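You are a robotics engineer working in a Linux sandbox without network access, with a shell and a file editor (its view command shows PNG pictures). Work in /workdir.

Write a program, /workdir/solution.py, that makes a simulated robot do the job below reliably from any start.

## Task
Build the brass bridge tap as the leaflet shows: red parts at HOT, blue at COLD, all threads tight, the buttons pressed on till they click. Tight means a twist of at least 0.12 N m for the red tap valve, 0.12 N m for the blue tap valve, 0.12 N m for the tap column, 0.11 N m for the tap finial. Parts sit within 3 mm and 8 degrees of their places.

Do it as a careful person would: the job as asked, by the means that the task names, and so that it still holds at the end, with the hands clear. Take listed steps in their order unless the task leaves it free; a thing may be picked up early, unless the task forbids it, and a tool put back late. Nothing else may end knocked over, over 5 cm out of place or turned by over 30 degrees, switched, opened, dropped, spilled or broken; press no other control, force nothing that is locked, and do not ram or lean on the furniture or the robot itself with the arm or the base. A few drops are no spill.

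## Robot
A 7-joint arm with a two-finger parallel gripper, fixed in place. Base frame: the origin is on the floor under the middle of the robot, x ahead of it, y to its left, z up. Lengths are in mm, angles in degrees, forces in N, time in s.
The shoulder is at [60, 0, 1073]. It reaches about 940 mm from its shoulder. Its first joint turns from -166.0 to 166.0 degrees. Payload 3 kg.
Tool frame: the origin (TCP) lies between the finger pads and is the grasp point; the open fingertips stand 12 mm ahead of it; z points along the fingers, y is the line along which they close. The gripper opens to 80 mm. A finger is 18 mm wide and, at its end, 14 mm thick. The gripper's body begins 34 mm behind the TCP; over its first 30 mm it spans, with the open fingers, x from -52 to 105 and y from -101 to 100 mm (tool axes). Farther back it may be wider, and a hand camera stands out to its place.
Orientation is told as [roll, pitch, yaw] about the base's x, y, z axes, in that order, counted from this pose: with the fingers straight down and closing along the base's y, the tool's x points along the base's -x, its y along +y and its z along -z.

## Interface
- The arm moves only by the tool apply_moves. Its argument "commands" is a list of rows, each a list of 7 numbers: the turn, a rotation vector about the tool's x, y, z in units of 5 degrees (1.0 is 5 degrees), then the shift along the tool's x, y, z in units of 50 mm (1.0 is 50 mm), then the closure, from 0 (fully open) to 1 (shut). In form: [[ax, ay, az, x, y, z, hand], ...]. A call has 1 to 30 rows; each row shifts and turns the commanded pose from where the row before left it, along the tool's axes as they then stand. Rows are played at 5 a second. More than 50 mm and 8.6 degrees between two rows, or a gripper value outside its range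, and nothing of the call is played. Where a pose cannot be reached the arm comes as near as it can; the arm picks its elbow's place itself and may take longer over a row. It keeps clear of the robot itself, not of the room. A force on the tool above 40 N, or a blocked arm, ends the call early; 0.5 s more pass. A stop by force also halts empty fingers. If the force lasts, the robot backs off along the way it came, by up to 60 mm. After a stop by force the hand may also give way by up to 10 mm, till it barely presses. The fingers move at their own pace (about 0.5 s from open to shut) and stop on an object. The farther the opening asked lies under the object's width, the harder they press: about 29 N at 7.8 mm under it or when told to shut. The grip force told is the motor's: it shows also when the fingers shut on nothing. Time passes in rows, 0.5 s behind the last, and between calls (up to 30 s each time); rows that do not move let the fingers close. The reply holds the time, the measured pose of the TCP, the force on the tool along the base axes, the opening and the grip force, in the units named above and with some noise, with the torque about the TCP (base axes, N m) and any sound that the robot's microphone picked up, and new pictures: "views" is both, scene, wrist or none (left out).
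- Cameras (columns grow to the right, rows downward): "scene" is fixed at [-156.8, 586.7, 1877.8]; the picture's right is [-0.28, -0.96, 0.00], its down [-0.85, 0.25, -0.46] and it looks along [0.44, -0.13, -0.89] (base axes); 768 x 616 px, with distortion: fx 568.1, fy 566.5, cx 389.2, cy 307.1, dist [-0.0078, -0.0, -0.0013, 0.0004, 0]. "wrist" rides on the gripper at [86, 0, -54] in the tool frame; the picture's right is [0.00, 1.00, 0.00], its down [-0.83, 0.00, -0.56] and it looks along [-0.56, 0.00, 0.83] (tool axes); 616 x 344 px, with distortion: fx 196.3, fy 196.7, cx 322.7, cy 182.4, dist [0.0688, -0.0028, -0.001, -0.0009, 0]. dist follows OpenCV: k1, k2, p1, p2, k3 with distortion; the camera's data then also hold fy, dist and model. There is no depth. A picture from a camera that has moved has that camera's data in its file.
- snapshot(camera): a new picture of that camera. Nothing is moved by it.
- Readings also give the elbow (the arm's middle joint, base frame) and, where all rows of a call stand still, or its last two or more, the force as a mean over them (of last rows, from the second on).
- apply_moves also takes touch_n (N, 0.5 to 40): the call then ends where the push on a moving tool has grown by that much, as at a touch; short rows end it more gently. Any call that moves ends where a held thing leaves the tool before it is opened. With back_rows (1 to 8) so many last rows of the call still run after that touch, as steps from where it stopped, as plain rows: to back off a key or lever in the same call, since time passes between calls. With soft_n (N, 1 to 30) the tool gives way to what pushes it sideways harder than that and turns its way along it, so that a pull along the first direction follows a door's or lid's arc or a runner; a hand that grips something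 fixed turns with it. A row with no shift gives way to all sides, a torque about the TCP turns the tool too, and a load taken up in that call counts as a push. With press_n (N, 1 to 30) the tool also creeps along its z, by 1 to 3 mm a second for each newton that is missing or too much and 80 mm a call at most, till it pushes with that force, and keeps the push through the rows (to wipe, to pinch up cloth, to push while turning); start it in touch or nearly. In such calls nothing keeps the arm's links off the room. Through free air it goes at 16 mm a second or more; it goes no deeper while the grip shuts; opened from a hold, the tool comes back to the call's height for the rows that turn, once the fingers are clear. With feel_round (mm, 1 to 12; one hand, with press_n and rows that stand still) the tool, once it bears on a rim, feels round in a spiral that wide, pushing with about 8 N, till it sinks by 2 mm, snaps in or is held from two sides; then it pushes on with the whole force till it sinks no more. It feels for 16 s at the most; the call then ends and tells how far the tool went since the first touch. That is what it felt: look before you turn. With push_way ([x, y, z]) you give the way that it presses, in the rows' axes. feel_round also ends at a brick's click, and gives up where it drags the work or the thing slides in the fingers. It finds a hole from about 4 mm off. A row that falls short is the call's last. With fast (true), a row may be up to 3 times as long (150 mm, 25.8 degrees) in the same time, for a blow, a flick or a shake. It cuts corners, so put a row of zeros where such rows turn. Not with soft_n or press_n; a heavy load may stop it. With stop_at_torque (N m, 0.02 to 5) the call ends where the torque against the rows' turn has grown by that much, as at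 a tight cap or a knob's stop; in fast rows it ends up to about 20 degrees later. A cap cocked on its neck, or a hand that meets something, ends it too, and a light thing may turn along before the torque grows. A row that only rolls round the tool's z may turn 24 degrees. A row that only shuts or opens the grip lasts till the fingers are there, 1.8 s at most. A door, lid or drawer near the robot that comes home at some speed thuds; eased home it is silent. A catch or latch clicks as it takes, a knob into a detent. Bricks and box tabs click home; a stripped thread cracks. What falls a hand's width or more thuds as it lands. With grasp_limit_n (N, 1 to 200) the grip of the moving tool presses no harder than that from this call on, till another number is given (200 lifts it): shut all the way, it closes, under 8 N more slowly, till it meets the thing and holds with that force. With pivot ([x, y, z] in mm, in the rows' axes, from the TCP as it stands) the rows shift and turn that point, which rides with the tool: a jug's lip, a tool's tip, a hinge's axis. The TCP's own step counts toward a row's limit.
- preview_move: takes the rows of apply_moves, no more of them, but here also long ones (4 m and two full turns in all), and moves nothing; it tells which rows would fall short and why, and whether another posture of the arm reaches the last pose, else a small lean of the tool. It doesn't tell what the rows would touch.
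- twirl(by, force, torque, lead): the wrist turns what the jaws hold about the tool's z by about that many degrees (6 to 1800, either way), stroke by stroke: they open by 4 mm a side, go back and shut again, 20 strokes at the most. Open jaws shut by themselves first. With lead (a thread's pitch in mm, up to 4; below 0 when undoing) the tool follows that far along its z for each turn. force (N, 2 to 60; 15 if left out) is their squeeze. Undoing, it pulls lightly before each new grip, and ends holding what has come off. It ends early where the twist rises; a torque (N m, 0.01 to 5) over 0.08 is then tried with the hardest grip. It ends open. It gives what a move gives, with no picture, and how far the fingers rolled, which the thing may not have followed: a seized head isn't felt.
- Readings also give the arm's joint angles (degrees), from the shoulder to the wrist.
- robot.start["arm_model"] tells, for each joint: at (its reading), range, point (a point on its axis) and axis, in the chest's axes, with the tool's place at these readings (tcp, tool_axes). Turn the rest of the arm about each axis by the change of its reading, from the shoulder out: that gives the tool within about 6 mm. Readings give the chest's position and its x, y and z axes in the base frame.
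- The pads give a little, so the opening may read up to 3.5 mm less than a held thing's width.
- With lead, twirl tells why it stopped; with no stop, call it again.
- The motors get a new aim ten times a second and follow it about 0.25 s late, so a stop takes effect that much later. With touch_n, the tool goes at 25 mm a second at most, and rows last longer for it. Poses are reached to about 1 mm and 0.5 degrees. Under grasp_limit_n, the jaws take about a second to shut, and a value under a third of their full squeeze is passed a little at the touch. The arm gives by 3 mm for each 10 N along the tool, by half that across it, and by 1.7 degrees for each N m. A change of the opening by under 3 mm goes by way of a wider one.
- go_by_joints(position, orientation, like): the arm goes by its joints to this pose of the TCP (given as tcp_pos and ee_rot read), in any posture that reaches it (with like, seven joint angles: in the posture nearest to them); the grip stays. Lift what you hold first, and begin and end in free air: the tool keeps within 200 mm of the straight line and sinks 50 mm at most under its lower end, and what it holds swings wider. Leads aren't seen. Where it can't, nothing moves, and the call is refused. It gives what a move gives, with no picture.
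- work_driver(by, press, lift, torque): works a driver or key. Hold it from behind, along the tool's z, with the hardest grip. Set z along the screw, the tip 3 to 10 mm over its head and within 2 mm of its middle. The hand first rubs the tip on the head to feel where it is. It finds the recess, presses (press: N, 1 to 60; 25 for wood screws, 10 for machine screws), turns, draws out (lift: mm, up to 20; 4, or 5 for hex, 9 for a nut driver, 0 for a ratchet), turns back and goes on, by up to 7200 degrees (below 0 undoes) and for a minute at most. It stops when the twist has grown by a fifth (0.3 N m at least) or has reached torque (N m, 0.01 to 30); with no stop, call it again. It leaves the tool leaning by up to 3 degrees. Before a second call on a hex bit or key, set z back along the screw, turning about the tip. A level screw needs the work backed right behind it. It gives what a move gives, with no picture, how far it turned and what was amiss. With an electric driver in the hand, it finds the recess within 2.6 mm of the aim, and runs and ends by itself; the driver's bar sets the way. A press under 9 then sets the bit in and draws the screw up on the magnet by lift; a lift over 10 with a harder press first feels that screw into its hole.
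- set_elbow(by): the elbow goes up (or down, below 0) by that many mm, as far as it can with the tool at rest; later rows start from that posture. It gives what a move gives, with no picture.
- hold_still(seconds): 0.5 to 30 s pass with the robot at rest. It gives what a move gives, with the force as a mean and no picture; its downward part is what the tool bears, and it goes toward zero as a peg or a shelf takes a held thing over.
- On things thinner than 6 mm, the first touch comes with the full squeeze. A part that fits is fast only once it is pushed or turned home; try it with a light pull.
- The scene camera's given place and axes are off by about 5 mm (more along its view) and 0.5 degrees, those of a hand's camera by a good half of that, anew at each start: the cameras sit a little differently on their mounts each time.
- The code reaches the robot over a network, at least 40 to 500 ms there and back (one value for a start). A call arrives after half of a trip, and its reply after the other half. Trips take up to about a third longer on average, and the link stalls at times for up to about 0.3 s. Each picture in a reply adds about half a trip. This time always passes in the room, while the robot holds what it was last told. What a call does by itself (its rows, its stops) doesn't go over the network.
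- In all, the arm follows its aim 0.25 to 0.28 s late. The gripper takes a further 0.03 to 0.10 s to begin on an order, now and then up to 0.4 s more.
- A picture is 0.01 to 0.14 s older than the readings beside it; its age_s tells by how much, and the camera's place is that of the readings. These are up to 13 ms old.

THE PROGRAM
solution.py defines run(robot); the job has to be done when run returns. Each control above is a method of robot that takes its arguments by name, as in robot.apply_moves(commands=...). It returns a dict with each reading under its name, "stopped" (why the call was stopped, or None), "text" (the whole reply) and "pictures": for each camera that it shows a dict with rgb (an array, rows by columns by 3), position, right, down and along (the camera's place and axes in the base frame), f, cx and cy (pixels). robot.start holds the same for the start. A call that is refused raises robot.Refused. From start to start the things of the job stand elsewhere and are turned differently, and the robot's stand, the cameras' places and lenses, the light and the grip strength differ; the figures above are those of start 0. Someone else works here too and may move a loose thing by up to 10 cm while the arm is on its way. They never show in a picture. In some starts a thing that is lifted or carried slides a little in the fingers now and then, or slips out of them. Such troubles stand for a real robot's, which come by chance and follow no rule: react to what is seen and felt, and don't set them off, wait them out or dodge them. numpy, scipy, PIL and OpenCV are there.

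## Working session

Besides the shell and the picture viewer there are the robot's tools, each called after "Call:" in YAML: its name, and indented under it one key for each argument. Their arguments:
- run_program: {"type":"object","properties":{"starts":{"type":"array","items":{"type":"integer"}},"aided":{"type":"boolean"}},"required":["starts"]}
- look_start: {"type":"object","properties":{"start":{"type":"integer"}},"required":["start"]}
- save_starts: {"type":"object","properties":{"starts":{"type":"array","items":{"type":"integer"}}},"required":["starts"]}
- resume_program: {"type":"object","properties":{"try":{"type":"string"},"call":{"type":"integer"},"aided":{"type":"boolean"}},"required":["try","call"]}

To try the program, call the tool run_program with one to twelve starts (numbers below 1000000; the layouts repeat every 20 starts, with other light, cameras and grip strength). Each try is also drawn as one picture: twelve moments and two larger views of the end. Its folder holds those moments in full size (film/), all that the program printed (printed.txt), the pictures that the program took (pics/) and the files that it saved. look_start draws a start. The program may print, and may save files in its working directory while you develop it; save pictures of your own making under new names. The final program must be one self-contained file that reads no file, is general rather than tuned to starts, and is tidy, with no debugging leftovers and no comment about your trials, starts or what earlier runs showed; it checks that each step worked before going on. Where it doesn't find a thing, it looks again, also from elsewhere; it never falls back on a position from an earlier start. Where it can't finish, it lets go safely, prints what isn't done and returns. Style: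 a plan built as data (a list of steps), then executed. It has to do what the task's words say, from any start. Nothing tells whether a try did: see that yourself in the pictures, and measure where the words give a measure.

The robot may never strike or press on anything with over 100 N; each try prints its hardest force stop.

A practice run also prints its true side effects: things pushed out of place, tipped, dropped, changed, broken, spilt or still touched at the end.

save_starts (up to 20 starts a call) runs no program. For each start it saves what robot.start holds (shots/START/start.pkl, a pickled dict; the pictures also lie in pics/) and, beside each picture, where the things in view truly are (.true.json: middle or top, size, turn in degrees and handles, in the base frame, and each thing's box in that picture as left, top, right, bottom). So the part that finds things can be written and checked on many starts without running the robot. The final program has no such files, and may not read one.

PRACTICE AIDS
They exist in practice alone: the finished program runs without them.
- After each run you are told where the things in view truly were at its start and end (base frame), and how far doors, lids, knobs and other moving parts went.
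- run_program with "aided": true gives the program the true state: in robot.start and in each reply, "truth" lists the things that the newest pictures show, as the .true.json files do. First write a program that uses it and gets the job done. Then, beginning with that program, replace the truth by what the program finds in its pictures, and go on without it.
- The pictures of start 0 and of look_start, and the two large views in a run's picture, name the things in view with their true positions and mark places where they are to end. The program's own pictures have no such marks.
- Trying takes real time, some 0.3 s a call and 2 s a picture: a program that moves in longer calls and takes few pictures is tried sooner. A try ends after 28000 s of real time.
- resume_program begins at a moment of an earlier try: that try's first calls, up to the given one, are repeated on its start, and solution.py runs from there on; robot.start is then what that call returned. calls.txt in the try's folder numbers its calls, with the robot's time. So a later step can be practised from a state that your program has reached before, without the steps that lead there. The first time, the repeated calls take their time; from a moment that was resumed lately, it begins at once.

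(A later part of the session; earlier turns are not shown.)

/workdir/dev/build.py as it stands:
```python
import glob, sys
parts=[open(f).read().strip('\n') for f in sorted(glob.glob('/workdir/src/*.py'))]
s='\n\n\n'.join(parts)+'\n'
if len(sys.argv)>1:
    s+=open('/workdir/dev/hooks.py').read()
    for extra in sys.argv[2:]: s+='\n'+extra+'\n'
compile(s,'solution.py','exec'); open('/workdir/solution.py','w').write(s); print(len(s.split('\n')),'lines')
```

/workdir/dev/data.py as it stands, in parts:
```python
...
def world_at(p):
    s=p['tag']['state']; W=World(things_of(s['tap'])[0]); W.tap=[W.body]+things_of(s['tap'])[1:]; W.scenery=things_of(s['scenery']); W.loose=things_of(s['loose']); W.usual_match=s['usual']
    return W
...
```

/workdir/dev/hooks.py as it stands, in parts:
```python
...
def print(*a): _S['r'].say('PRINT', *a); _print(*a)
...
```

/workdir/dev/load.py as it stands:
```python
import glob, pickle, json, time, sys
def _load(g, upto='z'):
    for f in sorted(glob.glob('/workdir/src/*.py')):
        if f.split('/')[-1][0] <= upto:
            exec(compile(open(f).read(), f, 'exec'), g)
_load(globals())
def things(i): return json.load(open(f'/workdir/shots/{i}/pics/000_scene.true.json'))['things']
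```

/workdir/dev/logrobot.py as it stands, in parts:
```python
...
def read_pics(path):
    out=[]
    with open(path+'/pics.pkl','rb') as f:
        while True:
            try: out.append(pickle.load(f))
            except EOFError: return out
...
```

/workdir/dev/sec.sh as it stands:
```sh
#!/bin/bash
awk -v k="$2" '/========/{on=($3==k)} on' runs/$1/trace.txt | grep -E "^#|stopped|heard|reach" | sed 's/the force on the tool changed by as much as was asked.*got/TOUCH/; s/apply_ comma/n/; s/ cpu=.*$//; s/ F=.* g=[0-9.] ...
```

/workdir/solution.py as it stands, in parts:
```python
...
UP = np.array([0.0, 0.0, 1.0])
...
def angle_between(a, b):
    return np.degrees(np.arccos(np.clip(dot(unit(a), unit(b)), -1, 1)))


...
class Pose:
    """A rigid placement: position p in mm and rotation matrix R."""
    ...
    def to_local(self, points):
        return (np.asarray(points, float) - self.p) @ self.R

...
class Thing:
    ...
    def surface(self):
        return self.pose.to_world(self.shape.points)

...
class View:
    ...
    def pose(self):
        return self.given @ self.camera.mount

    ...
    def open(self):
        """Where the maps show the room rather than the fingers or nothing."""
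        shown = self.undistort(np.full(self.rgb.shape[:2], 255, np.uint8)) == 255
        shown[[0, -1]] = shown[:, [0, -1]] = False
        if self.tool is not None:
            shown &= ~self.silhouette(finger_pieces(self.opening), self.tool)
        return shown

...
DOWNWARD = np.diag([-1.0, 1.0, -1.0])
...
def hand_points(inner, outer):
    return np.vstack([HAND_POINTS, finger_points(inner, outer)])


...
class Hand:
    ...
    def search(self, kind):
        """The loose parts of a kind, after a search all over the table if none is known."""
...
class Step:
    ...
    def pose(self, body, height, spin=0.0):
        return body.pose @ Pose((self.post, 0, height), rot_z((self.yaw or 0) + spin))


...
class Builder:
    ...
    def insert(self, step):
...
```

Call:
run_program:
  starts: [84,86,90,93,72,74,75,36,77,79]
  aided: true

```text
start 84: the program ran to its end; ended at 1167 s after 393 calls; force stops 0; side effects: none; picture: runs/031_start84/film.png
truly, at the start (base frame, mm): bridge tap body middle [358.0, 534.0, 949.0], turned -53.0 degrees; valve seat middle [217.0, 532.0, 910.0], turned -140.0 degrees; valve cover middle [655.0, 421.0, 917.0], turned -95.0 degrees; cross handle middle [260.0, 451.0, 912.0], turned 47.0 degrees; valve seat middle [339.0, 754.0, 910.0], turned 40.0 degrees; valve cover middle [499.0, 320.0, 929.0], turned -125.0 degrees; cross handle middle [492.0, 221.0, 924.0], turned -2.0 degrees; spout seal middle [693.0, 272.0, 917.0], turned 84.0 degrees; swan spout middle [573.0, 355.0, 948.0], turned 51.0 degrees; spout seal middle [329.0, 358.0, 908.0], turned -90.0 degrees; red tap valve middle [297.0, 789.0, 933.0], turned 81.0 degrees; red tap button middle [131.0, 735.0, 930.0], turned -41.0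 degrees; blue tap valve middle [486.0, 613.0, 933.0], turned -44.0 degrees; blue tap button middle [111.0, 654.0, 930.0], turned -175.0 degrees; tap column middle [20.0, 724.0, 968.0], turned -106.0 degrees; tap finial middle [209.0, 486.0, 921.0], turned -41.0 degrees
truly, at the end (base frame, mm): bridge tap body middle [358.0, 534.0, 949.0], turned -53.0 degrees; valve cover middle [308.0, 603.0, 1007.0], turned -37.0 degrees; cross handle middle [260.0, 451.0, 912.0], turned 47.0 degrees; valve seat middle [339.0, 754.0, 910.0], turned 40.0 degrees; valve cover middle [499.0, 320.0, 929.0], turned -125.0 degrees; cross handle middle [307.0, 603.0, 1029.0], turned 37.0 degrees; spout seal middle [358.0, 534.0, 1054.0], turned 174.0 degrees; swan spout middle [302.0, 494.0, 1093.0], turned -54.0 degrees; spout seal middle [358.0, 534.0, 1100.0], turned 16.0 degrees; red tap valve middle [307.0, 602.0, 1015.0], turned -174.0 degrees; red tap button middle [131.0, 735.0, 930.0], turned -41.0 degrees; blue tap valve middle [486.0, 613.0, 933.0], turned -44.0 degrees; blue tap button middle [111.0, 654.0, 930.0], turned -175.0 degrees; tap column middle [358.0, 534.0, 1050.0], turned -54.0 degrees; tap finial middle [358.0, 534.0, 1122.0], turned -72.0 degrees; leaflet middle [546.0, 752.0, 1037.0], turned -45.0 degrees
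trap 13 t [-153.,37.]
trap 14 s [-55.,-74.]
SWING finial 120
The tap is built.

start 86: the program ran to its end; ended at 1359 s after 508 calls; force stops 0; side effects: none; picture: runs/031_start86/film.png
truly, at the start (base frame, mm): bridge tap body middle [414.0, 584.0, 949.0], turned -64.0 degrees; valve seat middle [283.0, 643.0, 910.0], turned 135.0 degrees; valve cover middle [317.0, 384.0, 917.0], turned 96.0 degrees; cross handle middle [363.0, 279.0, 912.0], turned 94.0 degrees; valve seat middle [86.0, 581.0, 910.0], turned -160.0 degrees; valve cover middle [657.0, 394.0, 917.0], turned 30.0 degrees; cross handle middle [542.0, 153.0, 924.0], turned -3.0 degrees; spout seal middle [701.0, 159.0, 908.0], turned -108.0 degrees; swan spout middle [578.0, 350.0, 948.0], turned 47.0 degrees; spout seal middle [513.0, 258.0, 920.0], turned -144.0 degrees; red tap valve middle [340.0, 468.0, 933.0], turned 167.0 degrees; red tap button middle [129.0, 849.0, 912.0], turned -178.0 degrees; blue tap valve middle [268.0, 763.0, 933.0], turned -71.0 degrees; blue tap button middle [100.0, 793.0, 912.0], turned 148.0 degrees; tap column middle [115.0, 539.0, 968.0], turned -167.0 degrees; tap finial middle [270.0, 474.0, 921.0], turned -77.0 degrees
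truly, at the end (base frame, mm): bridge tap body middle [414.0, 584.0, 949.0], turned -64.0 degrees; valve cover middle [317.0, 384.0, 917.0], turned 96.0 degrees; cross handle middle [377.0, 660.0, 1029.0], turned 116.0 degrees; valve seat middle [86.0, 581.0, 910.0], turned -160.0 degrees; valve cover middle [377.0, 660.0, 1007.0], turned 10.0 degrees; cross handle middle [542.0, 153.0, 924.0], turned -3.0 degrees; spout seal middle [414.0, 584.0, 1101.0], turned -1.0 degrees; swan spout middle [368.0, 532.0, 1091.0], turned -42.0 degrees; spout seal middle [414.0, 584.0, 1054.0], turned 171.0 degrees; red tap valve middle [377.0, 661.0, 1015.0], turned 165.0 degrees; red tap button middle [129.0, 849.0, 912.0], turned -178.0 degrees; blue tap valve middle [268.0, 763.0, 933.0], turned -71.0 degrees; blue tap button middle [100.0, 793.0, 912.0], turned 148.0 degrees; tap column middle [414.0, 584.0, 1050.0], turned -125.0 degrees; tap finial middle [318.0, 704.0, 921.0], turned 41.0 degrees; parts block middle [163.0, 686.0, 913.0], turned -45.0 degrees
trap 14 t [-151.,-33.]
trap 13 s [36.,-93.]
red valve at HOT: the red valve slipped out of the fingers
SWING seal 120
TIGHT finial
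finial at the middle post: a move ended early: out of reach
TIGHT finial
finial at the middle post: the fingers met something on the way to the finial
TIGHT finial
finial at the middle post: the fingers met something on the way to the finial
finial at the middle post: there is no way to grasp the finial
TIGHT finial
finial at the middle post: a move ended early: out of reach
TIGHT finial
finial at the middle post: the fingers met something on the way to the finial
TIGHT finial
finial at the middle post: the fingers met something on the way to the finial
finial at the middle post: there is no way to grasp the finial
TIGHT finial
finial at the middle post: a move ended early: out of reach
TIGHT finial
finial at the middle post: the fingers met something on the way to the finial
TIGHT finial
finial at the middle post: the fingers met something on the way to the finial
finial at the middle post: there is no way to grasp the finial
TIGHT finial
finial at the middle post: the fingers met something on the way to the finial
TIGHT finial
finial at the middle post: the fingers met something on the way to the finial
TIGHT finial
finial at the middle post: a move ended early: out of reach
finial at the middle post: there is no way to grasp the finial
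Giving up: the finial at the middle post does not come right
Not done: spout at the middle post, finial at the middle post

start 90: the program ran to its end; ended at 1254 s after 452 calls; force stops 0; side effects: none; picture: runs/031_start90/film.png
truly, at the start (base frame, mm): bridge tap body middle [250.0, 585.0, 949.0], turned -53.0 degrees; valve seat middle [-45.0, 672.0, 910.0], turned 145.0 degrees; valve cover middle [163.0, 473.0, 917.0], turned -76.0 degrees; cross handle middle [378.0, 403.0, 924.0], turned 120.0 degrees; valve seat middle [128.0, 869.0, 910.0], turned 178.0 degrees; valve cover middle [417.0, 336.0, 929.0], turned -170.0 degrees; cross handle middle [535.0, 338.0, 924.0], turned 125.0 degrees; spout seal middle [390.0, 631.0, 908.0], turned 150.0 degrees; swan spout middle [537.0, 446.0, 948.0], turned 44.0 degrees; spout seal middle [347.0, 279.0, 908.0], turned 163.0 degrees; red tap valve middle [19.0, 600.0, 933.0], turned 98.0 degrees; red tap button middle [164.0, 846.0, 912.0], turned -138.0 degrees; blue tap valve middle [270.0, 748.0, 933.0], turned 50.0 degrees; blue tap button middle [75.0, 737.0, 930.0], turned -44.0 degrees; tap column middle [-49.0, 792.0, 968.0], turned 59.0 degrees; tap finial middle [97.0, 598.0, 914.0], turned 45.0 degrees
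truly, at the end (base frame, mm): bridge tap body middle [250.0, 585.0, 949.0], turned -53.0 degrees; valve cover middle [301.0, 517.0, 1007.0], turned -61.0 degrees; cross handle middle [301.0, 517.0, 1029.0], turned 127.0 degrees; valve seat middle [128.0, 869.0, 910.0], turned 178.0 degrees; valve cover middle [417.0, 336.0, 929.0], turned -170.0 degrees; cross handle middle [535.0, 338.0, 924.0], turned 125.0 degrees; spout seal middle [250.0, 585.0, 1054.0], turned 85.0 degrees; swan spout middle [196.0, 543.0, 1093.0], turned -53.0 degrees; spout seal middle [250.0, 585.0, 1100.0], turned -135.0 degrees; red tap valve middle [19.0, 600.0, 933.0], turned 98.0 degrees; red tap button middle [164.0, 846.0, 912.0], turned -138.0 degrees; blue tap valve middle [301.0, 517.0, 1015.0], turned 128.0 degrees; blue tap button middle [75.0, 737.0, 930.0], turned -44.0 degrees; tap column middle [250.0, 585.0, 1050.0], turned -42.0 degrees; tap finial middle [250.0, 585.0, 1122.0], turned 117.0 degrees; leaflet middle [549.0, 675.0, 1037.0], turned -49.0 degrees
trap 13 t [16.,140.]
trap 14 s [40.,-89.]
SWING finial 120
The tap is built.

start 93: the program ran to its end; ended at 1273 s after 465 calls; force stops 0; side effects: none; picture: runs/031_start93/film.png
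truly, at the start (base frame, mm): bridge tap body middle [650.0, 120.0, 949.0], turned -90.0 degrees; valve seat middle [561.0, 223.0, 910.0], turned 98.0 degrees; valve cover middle [510.0, 104.0, 917.0], turned -111.0 degrees; cross handle middle [523.0, -347.0, 912.0], turned 169.0 degrees; valve seat middle [725.0, 316.0, 910.0], turned -107.0 degrees; valve cover middle [763.0, -164.0, 917.0], turned 99.0 degrees; cross handle middle [673.0, -326.0, 912.0], turned 139.0 degrees; spout seal middle [486.0, -218.0, 908.0], turned 114.0 degrees; swan spout middle [752.0, 139.0, 929.0], turned -173.0 degrees; spout seal middle [739.0, -71.0, 908.0], turned -130.0 degrees; red tap valve middle [523.0, 47.0, 933.0], turned 133.0 degrees; red tap button middle [695.0, 421.0, 930.0], turned -52.0 degrees; blue tap valve middle [616.0, 512.0, 933.0], turned 64.0 degrees; blue tap button middle [611.0, 456.0, 912.0], turned -74.0 degrees; tap column middle [509.0, 187.0, 968.0], turned -104.0 degrees; tap finial middle [749.0, 397.0, 921.0], turned 83.0 degrees
truly, at the end (base frame, mm): bridge tap body middle [649.0, 120.0, 949.0], turned -90.0 degrees; valve seat middle [561.0, 223.0, 910.0], turned 98.0 degrees; valve cover middle [649.0, 205.0, 1007.0], turned -75.0 degrees; cross handle middle [523.0, -347.0, 912.0], turned 169.0 degrees; valve cover middle [763.0, -164.0, 917.0], turned 99.0 degrees; cross handle middle [649.0, 205.0, 1029.0], turned 180.0 degrees; spout seal middle [650.0, 120.0, 1100.0], turned -178.0 degrees; swan spout middle [581.0, 121.0, 1093.0], turned -90.0 degrees; spout seal middle [650.0, 120.0, 1054.0], turned -92.0 degrees; red tap valve middle [649.0, 205.0, 1015.0], turned 154.0 degrees; red tap button middle [695.0, 421.0, 930.0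], turned -52.0 degrees; blue tap valve middle [616.0, 512.0, 933.0], turned 64.0 degrees; blue tap button middle [611.0, 456.0, 912.0], turned -74.0 degrees; tap column middle [649.0, 120.0, 1050.0], turned -91.0 degrees; tap finial middle [649.0, 120.0, 1122.0], turned 81.0 degrees; parts board middle [605.0, -175.0, 924.0], turned -90.0 degrees
trap 13 t [-155.,-31.]
trap 14 s [65.,-101.]
TIGHT seal
SWING finial 120
The tap is built.

start 72: the program ran to its end; ended at 1368 s after 493 calls; force stops 0; side effects: none; picture: runs/031_start72/film.png
truly, at the start (base frame, mm): bridge tap body middle [299.0, 537.0, 949.0], turned -42.0 degrees; valve seat middle [83.0, 509.0, 910.0], turned -159.0 degrees; valve cover middle [374.0, 272.0, 929.0], turned -166.0 degrees; cross handle middle [469.0, 221.0, 924.0], turned -48.0 degrees; valve seat middle [11.0, 614.0, 910.0], turned 37.0 degrees; valve cover middle [228.0, 424.0, 917.0], turned 59.0 degrees; cross handle middle [587.0, 204.0, 912.0], turned 22.0 degrees; spout seal middle [284.0, 381.0, 908.0], turned 100.0 degrees; swan spout middle [495.0, 359.0, 948.0], turned 47.0 degrees; spout seal middle [470.0, 538.0, 908.0], turned -25.0 degrees; red tap valve middle [144.0, 549.0, 933.0], turned 16.0 degrees; red tap button middle [66.0, 795.0, 912.0], turned -39.0 degrees; blue tap valve middle [395.0, 620.0, 933.0], turned 163.0 degrees; blue tap button middle [40.0, 762.0, 912.0], turned 104.0 degrees; tap column middle [-56.0, 801.0, 968.0], turned -47.0 degrees; tap finial middle [235.0, 729.0, 914.0], turned 94.0 degrees
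truly, at the end (base frame, mm): bridge tap body middle [299.0, 537.0, 949.0], turned -42.0 degrees; valve seat middle [83.0, 509.0, 910.0], turned -159.0 degrees; valve cover middle [374.0, 272.0, 929.0], turned -166.0 degrees; cross handle middle [236.0, 593.0, 1029.0], turned -43.0 degrees; valve cover middle [237.0, 594.0, 1007.0], turned 44.0 degrees; cross handle middle [587.0, 204.0, 912.0], turned 22.0 degrees; spout seal middle [299.0, 537.0, 1100.0], turned 51.0 degrees; swan spout middle [253.0, 486.0, 1093.0], turned -42.0 degrees; spout seal middle [299.0, 537.0, 1054.0], turned -80.0 degrees; red tap valve middle [236.0, 593.0, 1015.0], turned 81.0 degrees; red tap button middle [66.0, 795.0, 912.0], turned -39.0 degrees; blue tap valve middle [395.0, 620.0, 933.0], turned 163.0 degrees; blue tap button middle [40.0, 762.0, 912.0], turned 104.0 degrees; tap column middle [299.0, 537.0, 1050.0], turned -29.0 degrees; tap finial middle [299.0, 537.0, 1122.0], turned -13.0 degrees; parts board middle [458.0, 298.0, 924.0], turned -43.0 degrees
trap 14 t [-114.,120.]
trap 13 s [38.,-87.]
SWING seal 120
TIGHT finial
The tap is built.

start 74: the program ran to its end; ended at 2350 s after 1105 calls; force stops 0; side effects: none; picture: runs/031_start74/film.png
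truly, at the start (base frame, mm): bridge tap body middle [446.0, 517.0, 949.0], turned -44.0 degrees; valve seat middle [443.0, 665.0, 910.0], turned 124.0 degrees; valve cover middle [443.0, 374.0, 917.0], turned -121.0 degrees; cross handle middle [607.0, 312.0, 924.0], turned 69.0 degrees; valve seat middle [347.0, 763.0, 910.0], turned 60.0 degrees; valve cover middle [617.0, 122.0, 917.0], turned -138.0 degrees; cross handle middle [684.0, 226.0, 924.0], turned -53.0 degrees; spout seal middle [631.0, 187.0, 920.0], turned 104.0 degrees; swan spout middle [783.0, 429.0, 929.0], turned 18.0 degrees; spout seal middle [540.0, 361.0, 920.0], turned -107.0 degrees; red tap valve middle [393.0, 402.0, 933.0], turned 63.0 degrees; red tap button middle [420.0, 713.0, 912.0], turned 35.0 degrees; blue tap valve middle [343.0, 442.0, 933.0], turned 42.0 degrees; blue tap button middle [293.0, 629.0, 912.0], turned 30.0 degrees; tap column middle [284.0, 519.0, 968.0], turned -16.0 degrees; tap finial middle [251.0, 569.0, 921.0], turned 148.0 degrees
truly, at the end (base frame, mm): bridge tap body middle [445.0, 517.0, 949.0], turned -45.0 degrees; valve cover middle [505.0, 457.0, 1007.0], turned -13.0 degrees; cross handle middle [505.0, 457.0, 1029.0], turned 45.0 degrees; valve seat middle [347.0, 763.0, 910.0], turned 60.0 degrees; valve cover middle [617.0, 122.0, 917.0], turned -138.0 degrees; cross handle middle [685.0, 226.0, 924.0], turned -53.0 degrees; spout seal middle [445.0, 516.0, 1054.0], turned -141.0 degrees; swan spout middle [421.0, 452.0, 1091.0], turned -21.0 degrees; spout seal middle [445.0, 516.0, 1101.0], turned -160.0 degrees; red tap valve middle [605.0, 332.0, 945.0], turned 9.0 degrees; red tap button middle [420.0, 713.0, 912.0], turned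 35.0 degrees; blue tap valve middle [506.0, 457.0, 1015.0], turned 63.0 degrees; blue tap button middle [293.0, 629.0, 912.0], turned 30.0 degrees; tap column middle [445.0, 517.0, 1050.0], turned 21.0 degrees; tap finial middle [481.0, 367.0, 921.0], turned 23.0 degrees; parts board middle [623.0, 303.0, 924.0], turned -45.0 degrees
trap 13 s [18.,-83.]
trap 14 t [129.,-81.]
SWING seal 120
SWING seal 120
seal at the middle post: the fingers closed to 20 mm on the seal
SWING finial 120
TIGHT finial
finial at the middle post: the fingers met something on the way to the finial
TIGHT finial
finial at the middle post: the fingers met something on the way to the finial
TIGHT finial
finial at the middle post: the fingers met something on the way to the finial
SWING finial 120
TIGHT finial
finial at the middle post: the fingers met something on the way to the finial
SWING finial 120
TIGHT finial
finial at the middle post: the fingers met something on the way to the finial
SWING finial 120
TIGHT finial
finial at the middle post: the fingers met something on the way to the finial
SWING finial 120
TIGHT finial
finial at the middle post: the fingers met something on the way to the finial
SWING finial 120
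TIGHT finial
finial at the middle post: the fingers met something on the way to the finial
TIGHT finial
finial at the middle post: the fingers met something on the way to the finial
SWING finial 120
TIGHT finial
finial at the middle post: the fingers met something on the way to the finial
SWING finial 120
TIGHT finial
finial at the middle post: the fingers met something on the way to the finial
finial at the middle post: there is no way to grasp the finial
SWING finial 120
TIGHT finial
finial at the middle post: the fingers met something on the way to the finial
TIGHT finial
finial at the middle post: the fingers met something on the way to the finial
TIGHT finial
finial at the middle post: the fingers met something on the way to the finial
SWING finial 120
TIGHT finial
finial at the middle post: the fingers met something on the way to the finial
Giving up: the finial at the middle post does not come right
Not done: spout at the middle post, finial at the middle post

start 75: the program ran to its end; ended at 1039 s after 389 calls; force stops 0; side effects: none; picture: runs/031_start75/film.png
truly, at the start (base frame, mm): bridge tap body middle [375.0, 474.0, 949.0], turned -45.0 degrees; valve seat middle [163.0, 559.0, 928.0], turned -41.0 degrees; valve cover middle [542.0, 401.0, 923.0], turned -62.0 degrees; cross handle middle [522.0, 493.0, 912.0], turned -106.0 degrees; valve seat middle [76.0, 700.0, 910.0], turned -136.0 degrees; valve cover middle [350.0, 364.0, 917.0], turned 88.0 degrees; cross handle middle [480.0, 200.0, 924.0], turned -69.0 degrees; spout seal middle [533.0, 120.0, 920.0], turned -2.0 degrees; swan spout middle [694.0, 319.0, 929.0], turned 56.0 degrees; spout seal middle [714.0, 123.0, 908.0], turned 40.0 degrees; red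 tap valve middle [297.0, 653.0, 933.0], turned 122.0 degrees; red tap button middle [109.0, 708.0, 912.0], turned -35.0 degrees; blue tap valve middle [389.0, 623.0, 933.0], turned 102.0 degrees; blue tap button middle [140.0, 608.0, 930.0], turned 70.0 degrees; tap column middle [230.0, 826.0, 968.0], turned 48.0 degrees; tap finial middle [261.0, 438.0, 921.0], turned 30.0 degrees
truly, at the end (base frame, mm): bridge tap body middle [374.0, 474.0, 949.0], turned -45.0 degrees; valve seat middle [163.0, 559.0, 928.0], turned -41.0 degrees; valve cover middle [563.0, 279.0, 929.0], turned -90.0 degrees; cross handle middle [577.0, 186.0, 924.0], turned -94.0 degrees; valve cover middle [313.0, 534.0, 1007.0], turned 111.0 degrees; cross handle middle [314.0, 533.0, 1029.0], turned -45.0 degrees; spout seal middle [374.0, 474.0, 1100.0], turned 82.0 degrees; swan spout middle [325.0, 425.0, 1093.0], turned -45.0 degrees; spout seal middle [375.0, 474.0, 1054.0], turned 108.0 degrees; red tap valve middle [314.0, 533.0, 1015.0], turned -101.0 degrees; red tap button middle [109.0, 708.0, 912.0], turned -35.0 degrees; blue tap valve middle [389.0, 623.0, 933.0], turned 102.0 degrees; blue tap button middle [140.0, 608.0, 930.0], turned 70.0 degrees; tap column middle [374.0, 474.0, 1050.0], turned 96.0 degrees; tap finial middle [374.0, 474.0, 1122.0], turned 107.0 degrees; parts board middle [552.0, 233.0, 924.0], turned -45.0 degrees
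trap 14 s [-1.,-84.]
trap 13 s [113.,-89.]
SWING finial 120
The tap is built.

start 36: the program ran to its end; ended at 1300 s after 474 calls; force stops 0; side effects: none; picture: runs/031_start36/film.png
truly, at the start (base frame, mm): bridge tap body middle [297.0, 486.0, 949.0], turned -45.0 degrees; valve seat middle [-69.0, 629.0, 910.0], turned -177.0 degrees; valve cover middle [545.0, 353.0, 917.0], turned -73.0 degrees; cross handle middle [456.0, 491.0, 912.0], turned -118.0 degrees; valve seat middle [-11.0, 548.0, 910.0], turned -29.0 degrees; cross handle middle [346.0, 187.0, 912.0], turned 20.0 degrees; spout seal middle [229.0, 352.0, 908.0], turned 172.0 degrees; swan spout middle [436.0, 381.0, 929.0], turned -52.0 degrees; spout seal middle [259.0, 283.0, 908.0], turned 32.0 degrees; red tap valve middle [373.0, 554.0, 933.0], turned -99.0 degrees; red tap button middle [91.0, 781.0, 912.0], turned 70.0 degrees; blue tap valve middle [239.0, 722.0, 933.0], turned -135.0 degrees; blue tap button middle [38.0, 714.0, 912.0], turned 14.0 degrees; tap column middle [120.0, 466.0, 968.0], turned -104.0 degrees; tap finial middle [127.0, 768.0, 915.0], turned 107.0 degrees; parts block middle [92.0, 615.0, 913.0], turned -45.0 degrees
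truly, at the end (base frame, mm): bridge tap body middle [297.0, 485.0, 949.0], turned -46.0 degrees; valve seat middle [-69.0, 629.0, 910.0], turned -177.0 degrees; valve cover middle [545.0, 353.0, 917.0], turned -73.0 degrees; cross handle middle [357.0, 424.0, 1029.0], turned -136.0 degrees; valve cover middle [357.0, 424.0, 1007.0], turned 53.0 degrees; cross handle middle [346.0, 187.0, 912.0], turned 20.0 degrees; spout seal middle [298.0, 485.0, 1100.0], turned 0.0 degrees; swan spout middle [249.0, 436.0, 1093.0], turned -45.0 degrees; spout seal middle [298.0, 485.0, 1054.0], turned 116.0 degrees; red tap valve middle [443.0, 271.0, 945.0], turned -79.0 degrees; red tap button middle [91.0, 781.0, 912.0], turned 70.0 degrees; blue tap valve middle [357.0, 424.0, 1015.0], turned -57.0 degrees; blue tap button middle [38.0, 714.0, 912.0], turned 14.0 degrees; tap column middle [297.0, 485.0, 1050.0], turned -133.0 degrees; tap finial middle [297.0, 485.0, 1122.0], turned -61.0 degrees; parts board middle [481.0, 233.0, 924.0], turned -45.0 degrees
trap 13 t [59.,73.]
trap 14 s [21.,-102.]
SWING finial 120
The tap is built.

start 77: the program ran to its end; ended at 1533 s after 540 calls; force stops 0; side effects: none; picture: runs/031_start77/film.png
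truly, at the start (base frame, mm): bridge tap body middle [326.0, 572.0, 949.0], turned -45.0 degrees; valve seat middle [128.0, 595.0, 910.0], turned -88.0 degrees; valve cover middle [412.0, 366.0, 929.0], turned -22.0 degrees; cross handle middle [619.0, 186.0, 912.0], turned 156.0 degrees; valve seat middle [89.0, 703.0, 928.0], turned -109.0 degrees; valve cover middle [274.0, 473.0, 917.0], turned -109.0 degrees; cross handle middle [480.0, 304.0, 924.0], turned -10.0 degrees; spout seal middle [498.0, 387.0, 920.0], turned 60.0 degrees; swan spout middle [661.0, 372.0, 943.0], turned -4.0 degrees; spout seal middle [471.0, 579.0, 908.0], turned 77.0 degrees; red tap valve middle [150.0, 535.0, 933.0], turned 149.0 degrees; red tap button middle [94.0, 828.0, 912.0], turned -100.0 degrees; blue tap valve middle [432.0, 617.0, 933.0], turned 173.0 degrees; blue tap button middle [-16.0, 699.0, 912.0], turned -28.0 degrees; tap column middle [326.0, 716.0, 968.0], turned 123.0 degrees; tap finial middle [279.0, 758.0, 915.0], turned 13.0 degrees
truly, at the end (base frame, mm): bridge tap body middle [327.0, 573.0, 949.0], turned -45.0 degrees; valve seat middle [128.0, 595.0, 910.0], turned -88.0 degrees; valve cover middle [412.0, 366.0, 929.0], turned -22.0 degrees; cross handle middle [267.0, 634.0, 1029.0], turned 133.0 degrees; valve cover middle [267.0, 633.0, 1007.0], turned -85.0 degrees; cross handle middle [480.0, 304.0, 924.0], turned -10.0 degrees; spout seal middle [328.0, 574.0, 1100.0], turned 108.0 degrees; swan spout middle [280.0, 524.0, 1093.0], turned -44.0 degrees; spout seal middle [328.0, 573.0, 1054.0], turned 132.0 degrees; red tap valve middle [267.0, 633.0, 1015.0], turned -102.0 degrees; red tap button middle [94.0, 828.0, 912.0], turned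 -100.0 degrees; blue tap valve middle [432.0, 617.0, 933.0], turned 173.0 degrees; blue tap button middle [-16.0, 699.0, 912.0], turned -28.0 degrees; tap column middle [327.0, 573.0, 1050.0], turned -39.0 degrees; tap finial middle [327.0, 573.0, 1122.0], turned 1.0 degrees; parts block middle [127.0, 721.0, 913.0], turned -45.0 degrees
trap 13 t [-152.,-33.]
trap 14 s [86.,-109.]
seal at the middle post: there is no way to grasp the seal
seal at the middle post: there is no way to grasp the seal
seal at the middle post: there is no way to grasp the seal
TIGHT seal
seal at the middle post: the fingers met something on the way to the seal
TIGHT seal
seal at the middle post: the fingers met something on the way to the seal
seal at the middle post: there is no way to grasp the seal
TIGHT seal
seal at the middle post: the fingers met something on the way to the seal
TIGHT seal
seal at the middle post: the fingers met something on the way to the seal
seal at the middle post: there is no way to grasp the seal
TIGHT seal
SWING finial 120
The tap is built.

start 79: the program ran to its end; ended at 1089 s after 405 calls; force stops 0; side effects: none; picture: runs/031_start79/film.png
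truly, at the start (base frame, mm): bridge tap body middle [576.0, 215.0, 949.0], turned 4.0 degrees; valve seat middle [466.0, 378.0, 910.0], turned 31.0 degrees; valve cover middle [539.0, 353.0, 917.0], turned 49.0 degrees; cross handle middle [706.0, 37.0, 912.0], turned -169.0 degrees; valve seat middle [683.0, 583.0, 910.0], turned 16.0 degrees; valve cover middle [467.0, -32.0, 929.0], turned 167.0 degrees; cross handle middle [509.0, 106.0, 922.0], turned -94.0 degrees; spout seal middle [647.0, -156.0, 917.0], turned 33.0 degrees; swan spout middle [625.0, -10.0, 948.0], turned 0.0 degrees; spout seal middle [427.0, 71.0, 908.0], turned 24.0 degrees; red tap valve middle [692.0, 632.0, 933.0], turned 152.0 degrees; red tap button middle [634.0, 389.0, 912.0], turned 173.0 degrees; blue tap valve middle [556.0, 675.0, 933.0], turned 45.0 degrees; blue tap button middle [518.0, 424.0, 912.0], turned 132.0 degrees; tap column middle [704.0, 341.0, 968.0], turned 92.0 degrees; tap finial middle [444.0, 598.0, 921.0], turned 8.0 degrees
truly, at the end (base frame, mm): bridge tap body middle [576.0, 215.0, 949.0], turned 3.0 degrees; valve cover middle [661.0, 220.0, 1007.0], turned 3.0 degrees; cross handle middle [706.0, 37.0, 912.0], turned -169.0 degrees; valve seat middle [683.0, 583.0, 910.0], turned 16.0 degrees; valve cover middle [467.0, -32.0, 929.0], turned 167.0 degrees; cross handle middle [661.0, 220.0, 1029.0], turned -87.0 degrees; spout seal middle [576.0, 215.0, 1054.0], turned 141.0 degrees; swan spout middle [581.0, 147.0, 1093.0], turned 4.0 degrees; spout seal middle [576.0, 215.0, 1100.0], turned 74.0 degrees; red tap valve middle [692.0, 632.0, 933.0], turned 152.0 degrees; red tap button middle [634.0, 389.0, 912.0], turned 173.0 degrees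; blue tap valve middle [661.0, 220.0, 1015.0], turned 82.0 degrees; blue tap button middle [518.0, 424.0, 912.0], turned 132.0 degrees; tap column middle [576.0, 215.0, 1050.0], turned -173.0 degrees; tap finial middle [576.0, 215.0, 1122.0], turned 75.0 degrees; parts block middle [550.0, 520.0, 913.0], turned -90.0 degrees
trap 13 s [135.,-95.]
not laid the finial slipped out of the fingers
SWING seal 120
seal at the middle post: the seal slipped out of the fingers
The tap is built.
```

```bash
cd /workdir; cp tmp/solution_028.py solution.py
```

```text
(no output)
```

```bash
cd /workdir; cat tmp/n1.py | head -30; for s in 86 74 77; do echo == $s; grep -B6 "PRINT.*met something" runs/031_start$s/trace.txt | grep -E "touch=4|> pick" | sed 's/the force on the tool changed by as much as was asked.*got/TOUCH/; s/apply_ comma/n/; s/ g=[0-9.]*//' | grep -E "TOUCH|pick" | cut -c1-200 | head -10; done; grep -h COLUMN runs/031_start{84,90,93,72,36}/trace.txt | cut -c1-120; grep -h feel_ runs/031*/trace.txt | sed 's/.*the tool went/went/; s/; the commanded.*//' | cut -c1-150
```

```text
import sys,pickle; sys.path.insert(0,'/workdir/dev')
from data import *
run='027_start86'
P=wrist_pics(run); p=[q for q in P if q['n']>=566][0]
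W=world_at(p); K=Kinematics(pickle.load(open(f'runs/{run}/start.pkl','rb'))); pl=Planner(K,W)
t=W.loose[0]; print(t.kind.name, W.body.pose.to_local(t.centre), W.body.pose.R.T@t.pose.axis)
for s in W.scenery: print(s.kind.name, W.body.pose.to_local(s.centre).round(), wrap(s.pose.yaw-W.body.pose.yaw))
relief=pl.relief([t])
for grip in list(t.kind.grips)+list(pinches(t)):
    out=[]
    for aside in (0,3.5,7):
        tools=[Pose(grip.middle-R@vec(x,0,d),R) for R in grip_axes(grip,range(-180,180,8)) for x in {-aside,aside} for d in (1,6)]
        gs=pl.clear_grasps(t,grip,tools,relief,16)
        cs=[ways_down(t.kind,g.tool.inverse(),grip.width,3)[0][0] for g in gs]
        out.append((len(gs),sum(c<400 for c in cs)))
    print(round(grip.width),grip.flats,out)
cv2.imwrite('tmp/a.png',np.hstack([crop(view_of(q,cam_at(q)),[t],t.centre,160,500) for q in P[-3:-1]]))
== 86
# > pick finial cost=35.6 open=30.332700601818104 lean=12
345 n=4 touch=4 t=878.1 p=[310.6,709.0,939.9] r=[-0.1,-11.9,-35.1] F=[0.1,-0.3,0.0] T=[-0.02,0.0,-0.02] w=29.7 stopped in row 3: TOUCH
# > pick finial cost=39.9 open=30.31203888784459 lean=4
359 n=4 touch=4 t=917.9 p=[313.1,708.6,941.8] r=[0.2,-4.3,-34.4] F=[-0.7,-0.7,1.3] T=[-0.03,0.04,0.01] w=29.8 stopped in row 4: TOUCH
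# > pick finial cost=36.9 open=30.286793310672582 lean=12
391 n=4 touch=4 t=1017.6 p=[309.9,709.6,929.6] r=[0.0,-12.0,-32.8] F=[-1.8,1.6,-2.6] T=[0.06,0.03,-0.06] w=30.6 stopped in row 4: TOUCH
# > pick finial cost=16.1 open=30.4 lean=12
406 n=4 touch=4 t=1055.8 p=[312.0,709.5,924.6] r=[-0.2,-11.9,-36.6] F=[-1.9,1.1,-0.5] T=[0.04,0.02,-0.09] w=30.8 stopped in row 3: TOUCH
# > pick finial cost=40.0 open=30.286793310672582 lean=4
435 n=4 touch=4 t=1145.9 p=[312.3,708.3,941.8] r=[0.4,-4.0,-34.2] F=[-0.2,-0.4,0.8] T=[-0.04,0.01,-0.05] w=29.7 stopped in row 4: TOUCH
== 74
517 n=4 touch=4 t=1177.9 p=[482.2,359.3,931.1] r=[-0.2,36.1,-87.2] F=[-1.4,-1.0,1.1] T=[-0.03,-0.02,-0.02] w=30.3 stopped in row 2: TOUCH
# > pick finial cost=19.9 open=30.4 lean=36
533 n=4 touch=4 t=1209.9 p=[482.4,364.4,938.9] r=[0.0,36.1,-66.6] F=[-0.1,0.4,0.5] T=[0.02,-0.04,0.02] w=30.5 stopped in row 4: TOUCH
844 n=4 touch=4 t=1831.2 p=[487.8,358.0,936.9] r=[-0.1,36.3,-54.2] F=[-0.3,-0.9,1.2] T=[0.0,0.02,0.01] w=29.7 stopped in row 4: TOUCH
1029 n=4 touch=4 t=2202.1 p=[485.7,361.1,930.9] r=[0.1,35.9,-79.1] F=[-0.2,-0.3,0.3] T=[-0.01,0.02,0.03] w=30.9 stopped in row 4: TOUCH
# > pick finial cost=33.0 open=30.3327006018181 lean=36
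1044 n=4 touch=4 t=2232.9 p=[486.8,361.5,940.2] r=[0.0,36.1,-52.2] F=[0.4,-1.0,-0.4] T=[0.0,0.01,-0.01] w=30.7 stopped in row 3: TOUCH
== 77
# > pick seal cost=18.6 open=32.6 lean=36
339 n=4 touch=4 t=940.2 p=[194.1,657.1,938.0] r=[-0.3,36.0,117.6] F=[1.3,0.1,-0.1] T=[0.0,0.0,-0.03] w=32.4 stopped in row 4: TOUCH
# > pick seal cost=36.6 open=32.01774414611198 lean=20
353 n=4 touch=4 t=969.7 p=[193.8,658.3,939.1] r=[0.0,20.2,118.1] F=[0.1,-0.4,0.9] T=[0.04,-0.04,0.0] w=32.6 stopped in row 4: TOUCH
# > pick seal cost=19.8 open=32.6 lean=36
372 n=4 touch=4 t=1022.8 p=[194.3,658.9,938.1] r=[-0.6,36.1,115.0] F=[-0.2,-0.5,0.7] T=[0.04,0.0,0.03] w=32.2 stopped in row 4: TOUCH
# > pick seal cost=36.8 open=31.911563684963347 lean=20
386 n=4 touch=4 t=1055.0 p=[195.0,658.1,939.5] r=[-0.1,20.0,116.9] F=[0.1,-0.4,-0.1] T=[-0.02,0.0,0.0] w=31.6 stopped in row 4: TOUCH
# COLUMN [([324.0, 474.0, 1091.0], -30.0), ([358.0, 534.0, 1050.0], -54.0)]
# COLUMN [([323.0, 474.0, 1091.0], -30.0), ([358.0, 534.0, 1050.0], -54.0)]
# COLUMN [([217.0, 524.0, 1092.0], -28.0), ([250.0, 585.0, 1050.0], -39.0)]
# COLUMN [([217.0, 524.0, 1092.0], -29.0), ([250.0, 585.0, 1050.0], -39.0)]
# COLUMN [([586.0, 92.0, 1091.0], -66.0), ([649.0, 120.0, 1050.0], -91.0)]
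# COLUMN [([586.0, 92.0, 1091.0], -66.0), ([649.0, 120.0, 1050.0], -91.0)]
# COLUMN [([278.0, 471.0, 1091.0], -18.0), ([299.0, 537.0, 1050.0], -29.0)]
# COLUMN [([280.0, 470.0, 1091.0], -16.0), ([299.0, 537.0, 1050.0], -29.0)]
# COLUMN [([273.0, 420.0, 1091.0], -20.0), ([297.0, 485.0, 1050.0], -131.0)]
# COLUMN [([274.0, 420.0, 1091.0], -20.0), ([297.0, 485.0, 1050.0], -131.0)]
# < feel_height 904.0 cpu=0.1
went since the first touch: [-0.2, -0.3, 0.0] stopped in row 10: it sank and bears again, or is held from two sides
went since the first touch: [0.4, 0.8, -25.4] stopped in row 10: it sank and bears again, or is held from two sides
went since the first touch: [0.6, 0.8, 0.0] stopped in row 10: it sank and bears again, or is held from two sides
went since the first touch: [-0.4, 0.0, -6.4] stopped in row 10: it sank and bears again, or is held from two sides
# < feel_height 904.0 cpu=0.1
went since the first touch: [0.2, -0.2, -0.1] stopped in row 10: it sank and bears again, or is held from two sides
went since the first touch: [0.1, -0.9, -37.2] stopped in row 10: it sank and bears again, or is held from two sides
went since the first touch: [-0.7, -1.9, -46.7] stopped in row 10: it sank and bears again, or is held from two sides
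went since the first touch: [0.4, -3.0, -0.2]
went since the first touch: [0.6, -0.3, 0.0] stopped in row 10: it sank and bears again, or is held from two sides
went since the first touch: [-0.7, -0.6, 0.0] stopped in row 10: it sank and bears again, or is held from two sides
# < feel_height 904.0 cpu=0.1
went since the first touch: [-0.1, -1.4, -46.1] stopped in row 10: it sank and bears again, or is held from two sides
went since the first touch: [-0.2, 0.1, 0.0] stopped in row 10: it sank and bears again, or is held from two sides
went since the first touch: [-3.1, 2.0, 0.0]
went since the first touch: [-0.8, -0.5, -0.1] stopped in row 10: it sank and bears again, or is held from two sides
# < feel_height 903.9000000000001 cpu=0.1
went since the first touch: [0.3, -0.2, 0.0] stopped in row 10: it sank and bears again, or is held from two sides
# < feel_height 904.0 cpu=0.1
went since the first touch: [0.6, 0.7, 0.0] stopped in row 10: it sank and bears again, or is held from two sides
went since the first touch: [0.6, -0.9, -1.6] stopped in row 10: it sank and bears again, or is held from two sides
went since the first touch: [-0.1, 0.3, 0.3] stopped in row 10: it sank and bears again, or is held from two sides
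# < feel_height 904.1 cpu=0.1
went since the first touch: [0.0, 0.0, -0.1] stopped in row 10: it sank and bears again, or is held from two sides
went since the first touch: [0.8, 0.5, -0.1] stopped in row 10: it sank and bears again, or is held from two sides
went since the first touch: [-0.2, -0.2, -38.2] stopped in row 10: it sank and bears again, or is held from two sides
went since the first touch: [3.6, -4.8, -22.9] stopped in row 10: it sank and bears again, or is held from two sides
went since the first touch: [2.0, 1.3, -10.0] stopped in row 10: it sank and bears again, or is held from two sides
went since the first touch: [-0.4, -0.2, -1.0]
went since the first touch: [0.5, 0.4, -6.7] stopped in row 10: it sank and bears again, or is held from two sides
# < feel_height 903.9000000000001 cpu=0.1
went since the first touch: [-0.5, -1.4, -38.7] stopped in row 10: it sank and bears again, or is held from two sides
went since the first touch: [-0.6, -0.9, -26.5] stopped in row 10: it sank and bears again, or is held from two sides
went since the first touch: [-0.4, -0.9, 0.1] stopped in row 10: it sank and bears again, or is held from two sides
went since the first touch: [-0.2, 0.1, -0.2]
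# < feel_height 904.0 cpu=0.1
went since the first touch: [-0.6, -2.1, -35.4] stopped in row 10: it sank and bears again, or is held from two sides
went since the first touch: [-2.8, 2.1, -0.1] stopped in row 10: it sank and bears again, or is held from two sides
# < feel_height 904.0 cpu=0.1
went since the first touch: [2.0, 0.8, -22.9] stopped in row 10: it sank and bears again, or is held from two sides
went since the first touch: [0.8, 0.4, -38.0] stopped in row 10: it sank and bears again, or is held from two sides
went since the first touch: [0.3, 0.9, 0.1] stopped in row 10: it sank and bears again, or is held from two sides
# < feel_height 904.1 cpu=0.1
went since the first touch: [0.4, -0.2, -37.3] stopped in row 10: it sank and bears again, or is held from two sides
went since the first touch: [-2.1, -0.2, -22.7] stopped in row 10: it sank and bears again, or is held from two sides
went since the first touch: [-0.8, -0.7, -45.5] stopped in row 10: it sank and bears again, or is held from two sides
went since the first touch: [-0.2, -0.4, -0.2]
```

```bash
cd /workdir; python dev/build.py >/dev/null; cat dev/data.py | head -40; cat > tmp/n10.py <<'E'
import sys,re; sys.path.insert(0,'/workdir/dev')
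from data import *
from logrobot import read_pics
for s in (86,74,77):
    L=open(f'runs/031_start{s}/trace.txt').read().split('\n'); pics=[p for p in read_pics(f'runs/031_start{s}') if p['tag']]; cnt=0
    for i,l in enumerate(L):
        if 'PRINT' in l and 'met something' in l and cnt<6:
            cnt+=1
            c=[m for m in L[i-6:i] if 'touch=4' in m and 'stopped' in m]
            if not c: print(s,'no touch',L[i-2][:250]); continue
            m=c[-1]; n=int(m.split()[0]); g=lambda k:np.array(eval(re.search(rf' {k}=(\[[^]]*\])',m)[1])); w=float(re.search(r' w=([\d.]+)',m)[1])
            T=Pose(g('p'),Rotation.from_euler('xyz',g('r'),degrees=True).as_matrix()@DOWNWARD)
            p=[p for p in pics if p['n']<n][-1]; W=world_at(p); t=min(W.loose,key=lambda t:np.linalg.norm(t.centre-T.p))
            print(s,n,t.kind.name,W.body.pose.to_local(t.centre).round(),'tcp',W.body.pose.to_local(T.p).round(),'lean',round(angle_between(T.axis,-UP)),'Ftool',(g('F')@T.R).round(1),'Ttool',(g('T')@T.R).round(2),'w',w)
            P=hand_points(w,w); out=[]
            for u in W.things:
                d,j=cKDTree(P).query(T.to_local(u.surface),distance_upper_bound=14)
                if d.min()<14: out.append(f'{u.kind.name} d={d.min():.1f} at {T.to_local(u.surface[d.argmin()]).round()}')
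            print('     ',out)
E
OMP_NUM_THREADS=1 python tmp/n10.py; cp tmp/solution_028.py solution.py
```

```text
import sys; sys.path.insert(0,'/workdir/dev')
from load import *
from logrobot import read_pics
np.set_printoptions(suppress=True,linewidth=200)
NAMES={'bridge tap body':BODY,'valve seat':SEAT,'valve cover':COVER,'cross handle':HANDLE,'spout seal':SEAL,'swan spout':SPOUT,'red tap valve':RED_VALVE,'blue tap valve':BLUE_VALVE,
 'red tap button':RED_BUTTON,'blue tap button':BLUE_BUTTON,'tap column':COLUMN,'tap finial':FINIAL,'parts block':BLOCK,'parts board':BOARD,'leaflet':LEAFLET}
def tool_of(rd): return Pose(rd['tcp_pos'],Rotation.from_euler('xyz',rd['ee_rot'],degrees=True).as_matrix()@DOWNWARD)
def view_of(p,cam): return View(p['pictures']['wrist'],cam,tool_of(p['reading']),p['reading']['gripper_width'])
def survey_views(n,cam): return [view_of(p,cam) for p in read_pics(f'/workdir/runs/011_start{n}')[:13]]
def grid(ims,n):
    ims=list(ims); ims+=[np.zeros_like(ims[0])]*(-len(ims)%n)
    return np.vstack([np.hstack(ims[k:k+n]) for k in range(0,len(ims),n)])
def paint(view):
    col=np.array([(0,200,255),(0,0,0),(255,255,255),(90,90,90),(0,0,255),(255,80,0),(120,0,120),(0,90,0)],'f4')
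    return np.clip(np.tensordot(np.maximum(view.evidence,0)/100,col,(0,0)),0,255).astype('u1')
def outline(view,things,im=None,col=(0,255,0)):
    im=view.rgb[:,:,::-1].copy() if im is None else im
    z=im.shape[1]/view.rgb.shape[1]
    for t in things:
        X=t.shape.contours(t.pose.to_local(view.eye),600)[0]
        for q in view.project(t.pose.to_world(X)):
            if abs(q).max()<2000: cv2.circle(im,tuple(((q+0.5)*z-0.5).round().astype(int)),0,col,-1)
    return im
def crop(view,things,centre,w=90,size=250,draw=True):
    d=unit(centre-view.eye); ex=unit(np.cross(d,UP+1e-3)); ey=np.cross(d,ex); D=np.linalg.norm(centre-view.eye)
    a,b=np.meshgrid(*[(np.arange(size)-size/2)*w/size]*2)
    im=cv2.remap(view.rgb,view.project(centre+a[...,None]*ex+b[...,None]*ey).astype('f4'),None,cv2.INTER_CUBIC)[:,:,::-1].copy()
    for t in things if draw else []:
        X=t.pose.to_world(t.shape.contours(t.pose.to_local(view.eye),500)[0])-view.eye
        for q in np.stack([X@ex,X@ey],1)/(X@d)[:,None]*D*size/w+size/2: cv2.circle(im,tuple(q.round().astype(int)),0,(0,255,0),-1)
    return im
KN={k.name:k for k in PARTS+[BODY,LEAFLET,BOARD,BLOCK,PEG]}
def ortho(R): return Rotation.from_matrix(R).as_matrix()
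def things_of(ts): return [Thing(KN[a],Pose(b,ortho(c))) for a,b,c in ts]
def world_at(p):
    s=p['tag']['state']; W=World(things_of(s['tap'])[0]); W.tap=[W.body]+things_of(s['tap'])[1:]; W.scenery=things_of(s['scenery']); W.loose=things_of(s['loose']); W.usual_match=s['usual']
    return W
def cam_at(p): s=p['tag']['state']; return Camera(Pose(*s['mount']),s['wood'])
def held_at(p): h=things_of(p['tag']['state']['held']); return h[0] if h else None
def wrist_pics(run): return [p for p in read_pics(run if run.startswith('/') else '/workdir/runs/'+run) if 'wrist' in p['pictures'] and p['tag']]
86 345 finial [-150.  -34.   18.] tcp [-157.  -39.   36.] lean 12 Ftool [-0.2 -0.2  0.1] Ttool [ 0.02 -0.01  0.02] w 29.7
      ['body d=4.0 at [-12. -23.  15.]', 'parts block d=13.6 at [ 23. -30.  15.]', 'blue valve d=13.6 at [ 65.  19. -36.]', 'finial d=6.9 at [-6.  8. 11.]']
86 359 finial [-149.  -34.   18.] tcp [-156.  -37.   38.] lean 4 Ftool [ 0.1 -1.  -1.3] Ttool [ 0.05  0.02 -0.01] w 29.8
      ['body d=3.3 at [-11. -25.  15.]', 'cover d=13.3 at [-65.  -1. -46.]', 'handle d=8.3 at [-61.  10. -80.]', 'finial d=5.9 at [-6. -9. 12.]']
86 391 finial [-149.  -34.   18.] tcp [-158.  -39.   26.] lean 12 Ftool [2.9 0.4 2. ] Ttool [-0.02  0.06  0.07] w 30.6
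      ['body d=2.4 at [-10. -24.  14.]', 'parts block d=11.5 at [ 21. -30.   5.]', 'blue valve d=10.0 at [ 61.  20. -44.]', 'finial d=4.8 at [ -4. -12.  16.]']
86 406 finial [-149.  -34.   18.] tcp [-157.  -37.   21.] lean 12 Ftool [ 2.2 -0.2  0. ] Ttool [-0.    0.04  0.09] w 30.8
      ['body d=1.5 at [-10. -24.  13.]', 'parts block d=10.4 at [ 20. -32.   0.]', 'finial d=1.9 at [ -5. -13.  12.]', 'blue valve d=6.5 at [ 64.  17. -47.]']
86 435 finial [-149.  -34.   18.] tcp [-156.  -37.   38.] lean 4 Ftool [-0.1 -0.4 -0.8] Ttool [ 0.04 -0.01  0.05] w 29.7
      ['body d=3.5 at [-12. -24.  15.]', 'cover d=13.6 at [-67.  -0. -53.]', 'handle d=8.2 at [-61.  10. -81.]', 'finial d=7.0 at [-6. -8. 12.]']
86 449 finial [-149.  -34.   18.] tcp [-157.  -39.   36.] lean 12 Ftool [-0.1 -0.7 -0.5] Ttool [ 0.06  0.01 -0.01] w 29.9
      ['body d=3.7 at [-11. -23.  15.]', 'finial d=7.1 at [-9.  8. 12.]']
74 no touch # < gauge spout at the middle post dz=-0.0 yaw=0.4 tilt=0 views=1 cpu=0.2
74 517 finial [130. -82.  18.] tcp [136. -87.  27.] lean 36 Ftool [-0.1 -1.5 -1.4] Ttool [-0.03 -0.03  0.01] w 30.3
      ['body d=9.8 at [17. 24. 19.]', 'parts board d=0.8 at [-10.  27.  12.]', 'red valve d=11.6 at [-29. 111. -28.]', 'finial d=4.5 at [ -6. -12.  15.]']
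74 533 finial [130. -82.  18.] tcp [133. -83.  35.] lean 36 Ftool [ 0.6  0.1 -0.2] Ttool [-0.02  0.   -0.04] w 30.5
      ['body d=4.4 at [ 3. 29. 16.]', 'parts board d=10.3 at [-20.  31.  14.]', 'red valve d=9.1 at [-40. 100. -72.]', 'finial d=7.7 at [-1.  8.  8.]']
74 no touch # < gauge spout at the middle post dz=-0.0 yaw=-0.8 tilt=0 views=1 cpu=0.3
74 no touch # < gauge spout at the middle post dz=-0.0 yaw=-0.5 tilt=0 views=1 cpu=0.2
74 no touch # < gauge spout at the middle post dz=-0.0 yaw=7.2 tilt=0 views=1 cpu=0.2
77 339 seal [-149.  -35.    4.] tcp [-154.  -34.   34.] lean 36 Ftool [ 0.4 -1.2  0.4] Ttool [-0.02  0.    0.02] w 32.4
      ['body d=4.5 at [  5. -29.  17.]', 'handle d=11.0 at [104. -27. -41.]', 'parts block d=7.5 at [-16.  34.  10.]', 'seal d=10.9 at [-14.  12.  22.]']
77 353 seal [-150.  -35.    4.] tcp [-155.  -33.   35.] lean 20 Ftool [ 0.7  0.1 -0.7] Ttool [ 0.05 -0.02  0.02] w 32.6
      ['body d=3.9 at [ 10. -29.  16.]', 'handle d=7.1 at [ 92. -25. -62.]', 'parts block d=4.5 at [-14.  31.  13.]', 'seal d=13.7 at [-9. 11. 25.]']
77 372 seal [-150.  -35.    5.] tcp [-155.  -32.   34.] lean 36 Ftool [ 0.7  0.4 -0.4] Ttool [ 0.03 -0.04 -0.01] w 32.2
      ['body d=4.5 at [  4. -33.  16.]', 'handle d=12.9 at [103. -29. -41.]', 'parts block d=5.2 at [-14.  32.  11.]', 'seal d=10.1 at [-14.  13.  21.]']
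77 386 seal [-150.  -35.    4.] tcp [-154.  -32.   35.] lean 20 Ftool [0.3 0.1 0.2] Ttool [-0.01  0.02 -0.  ] w 31.6
      ['body d=3.8 at [  9. -28.  16.]', 'handle d=8.1 at [ 91. -25. -62.]', 'parts block d=5.0 at [-14.  32.  13.]', 'seal d=13.3 at [-10.  12.  25.]']
```

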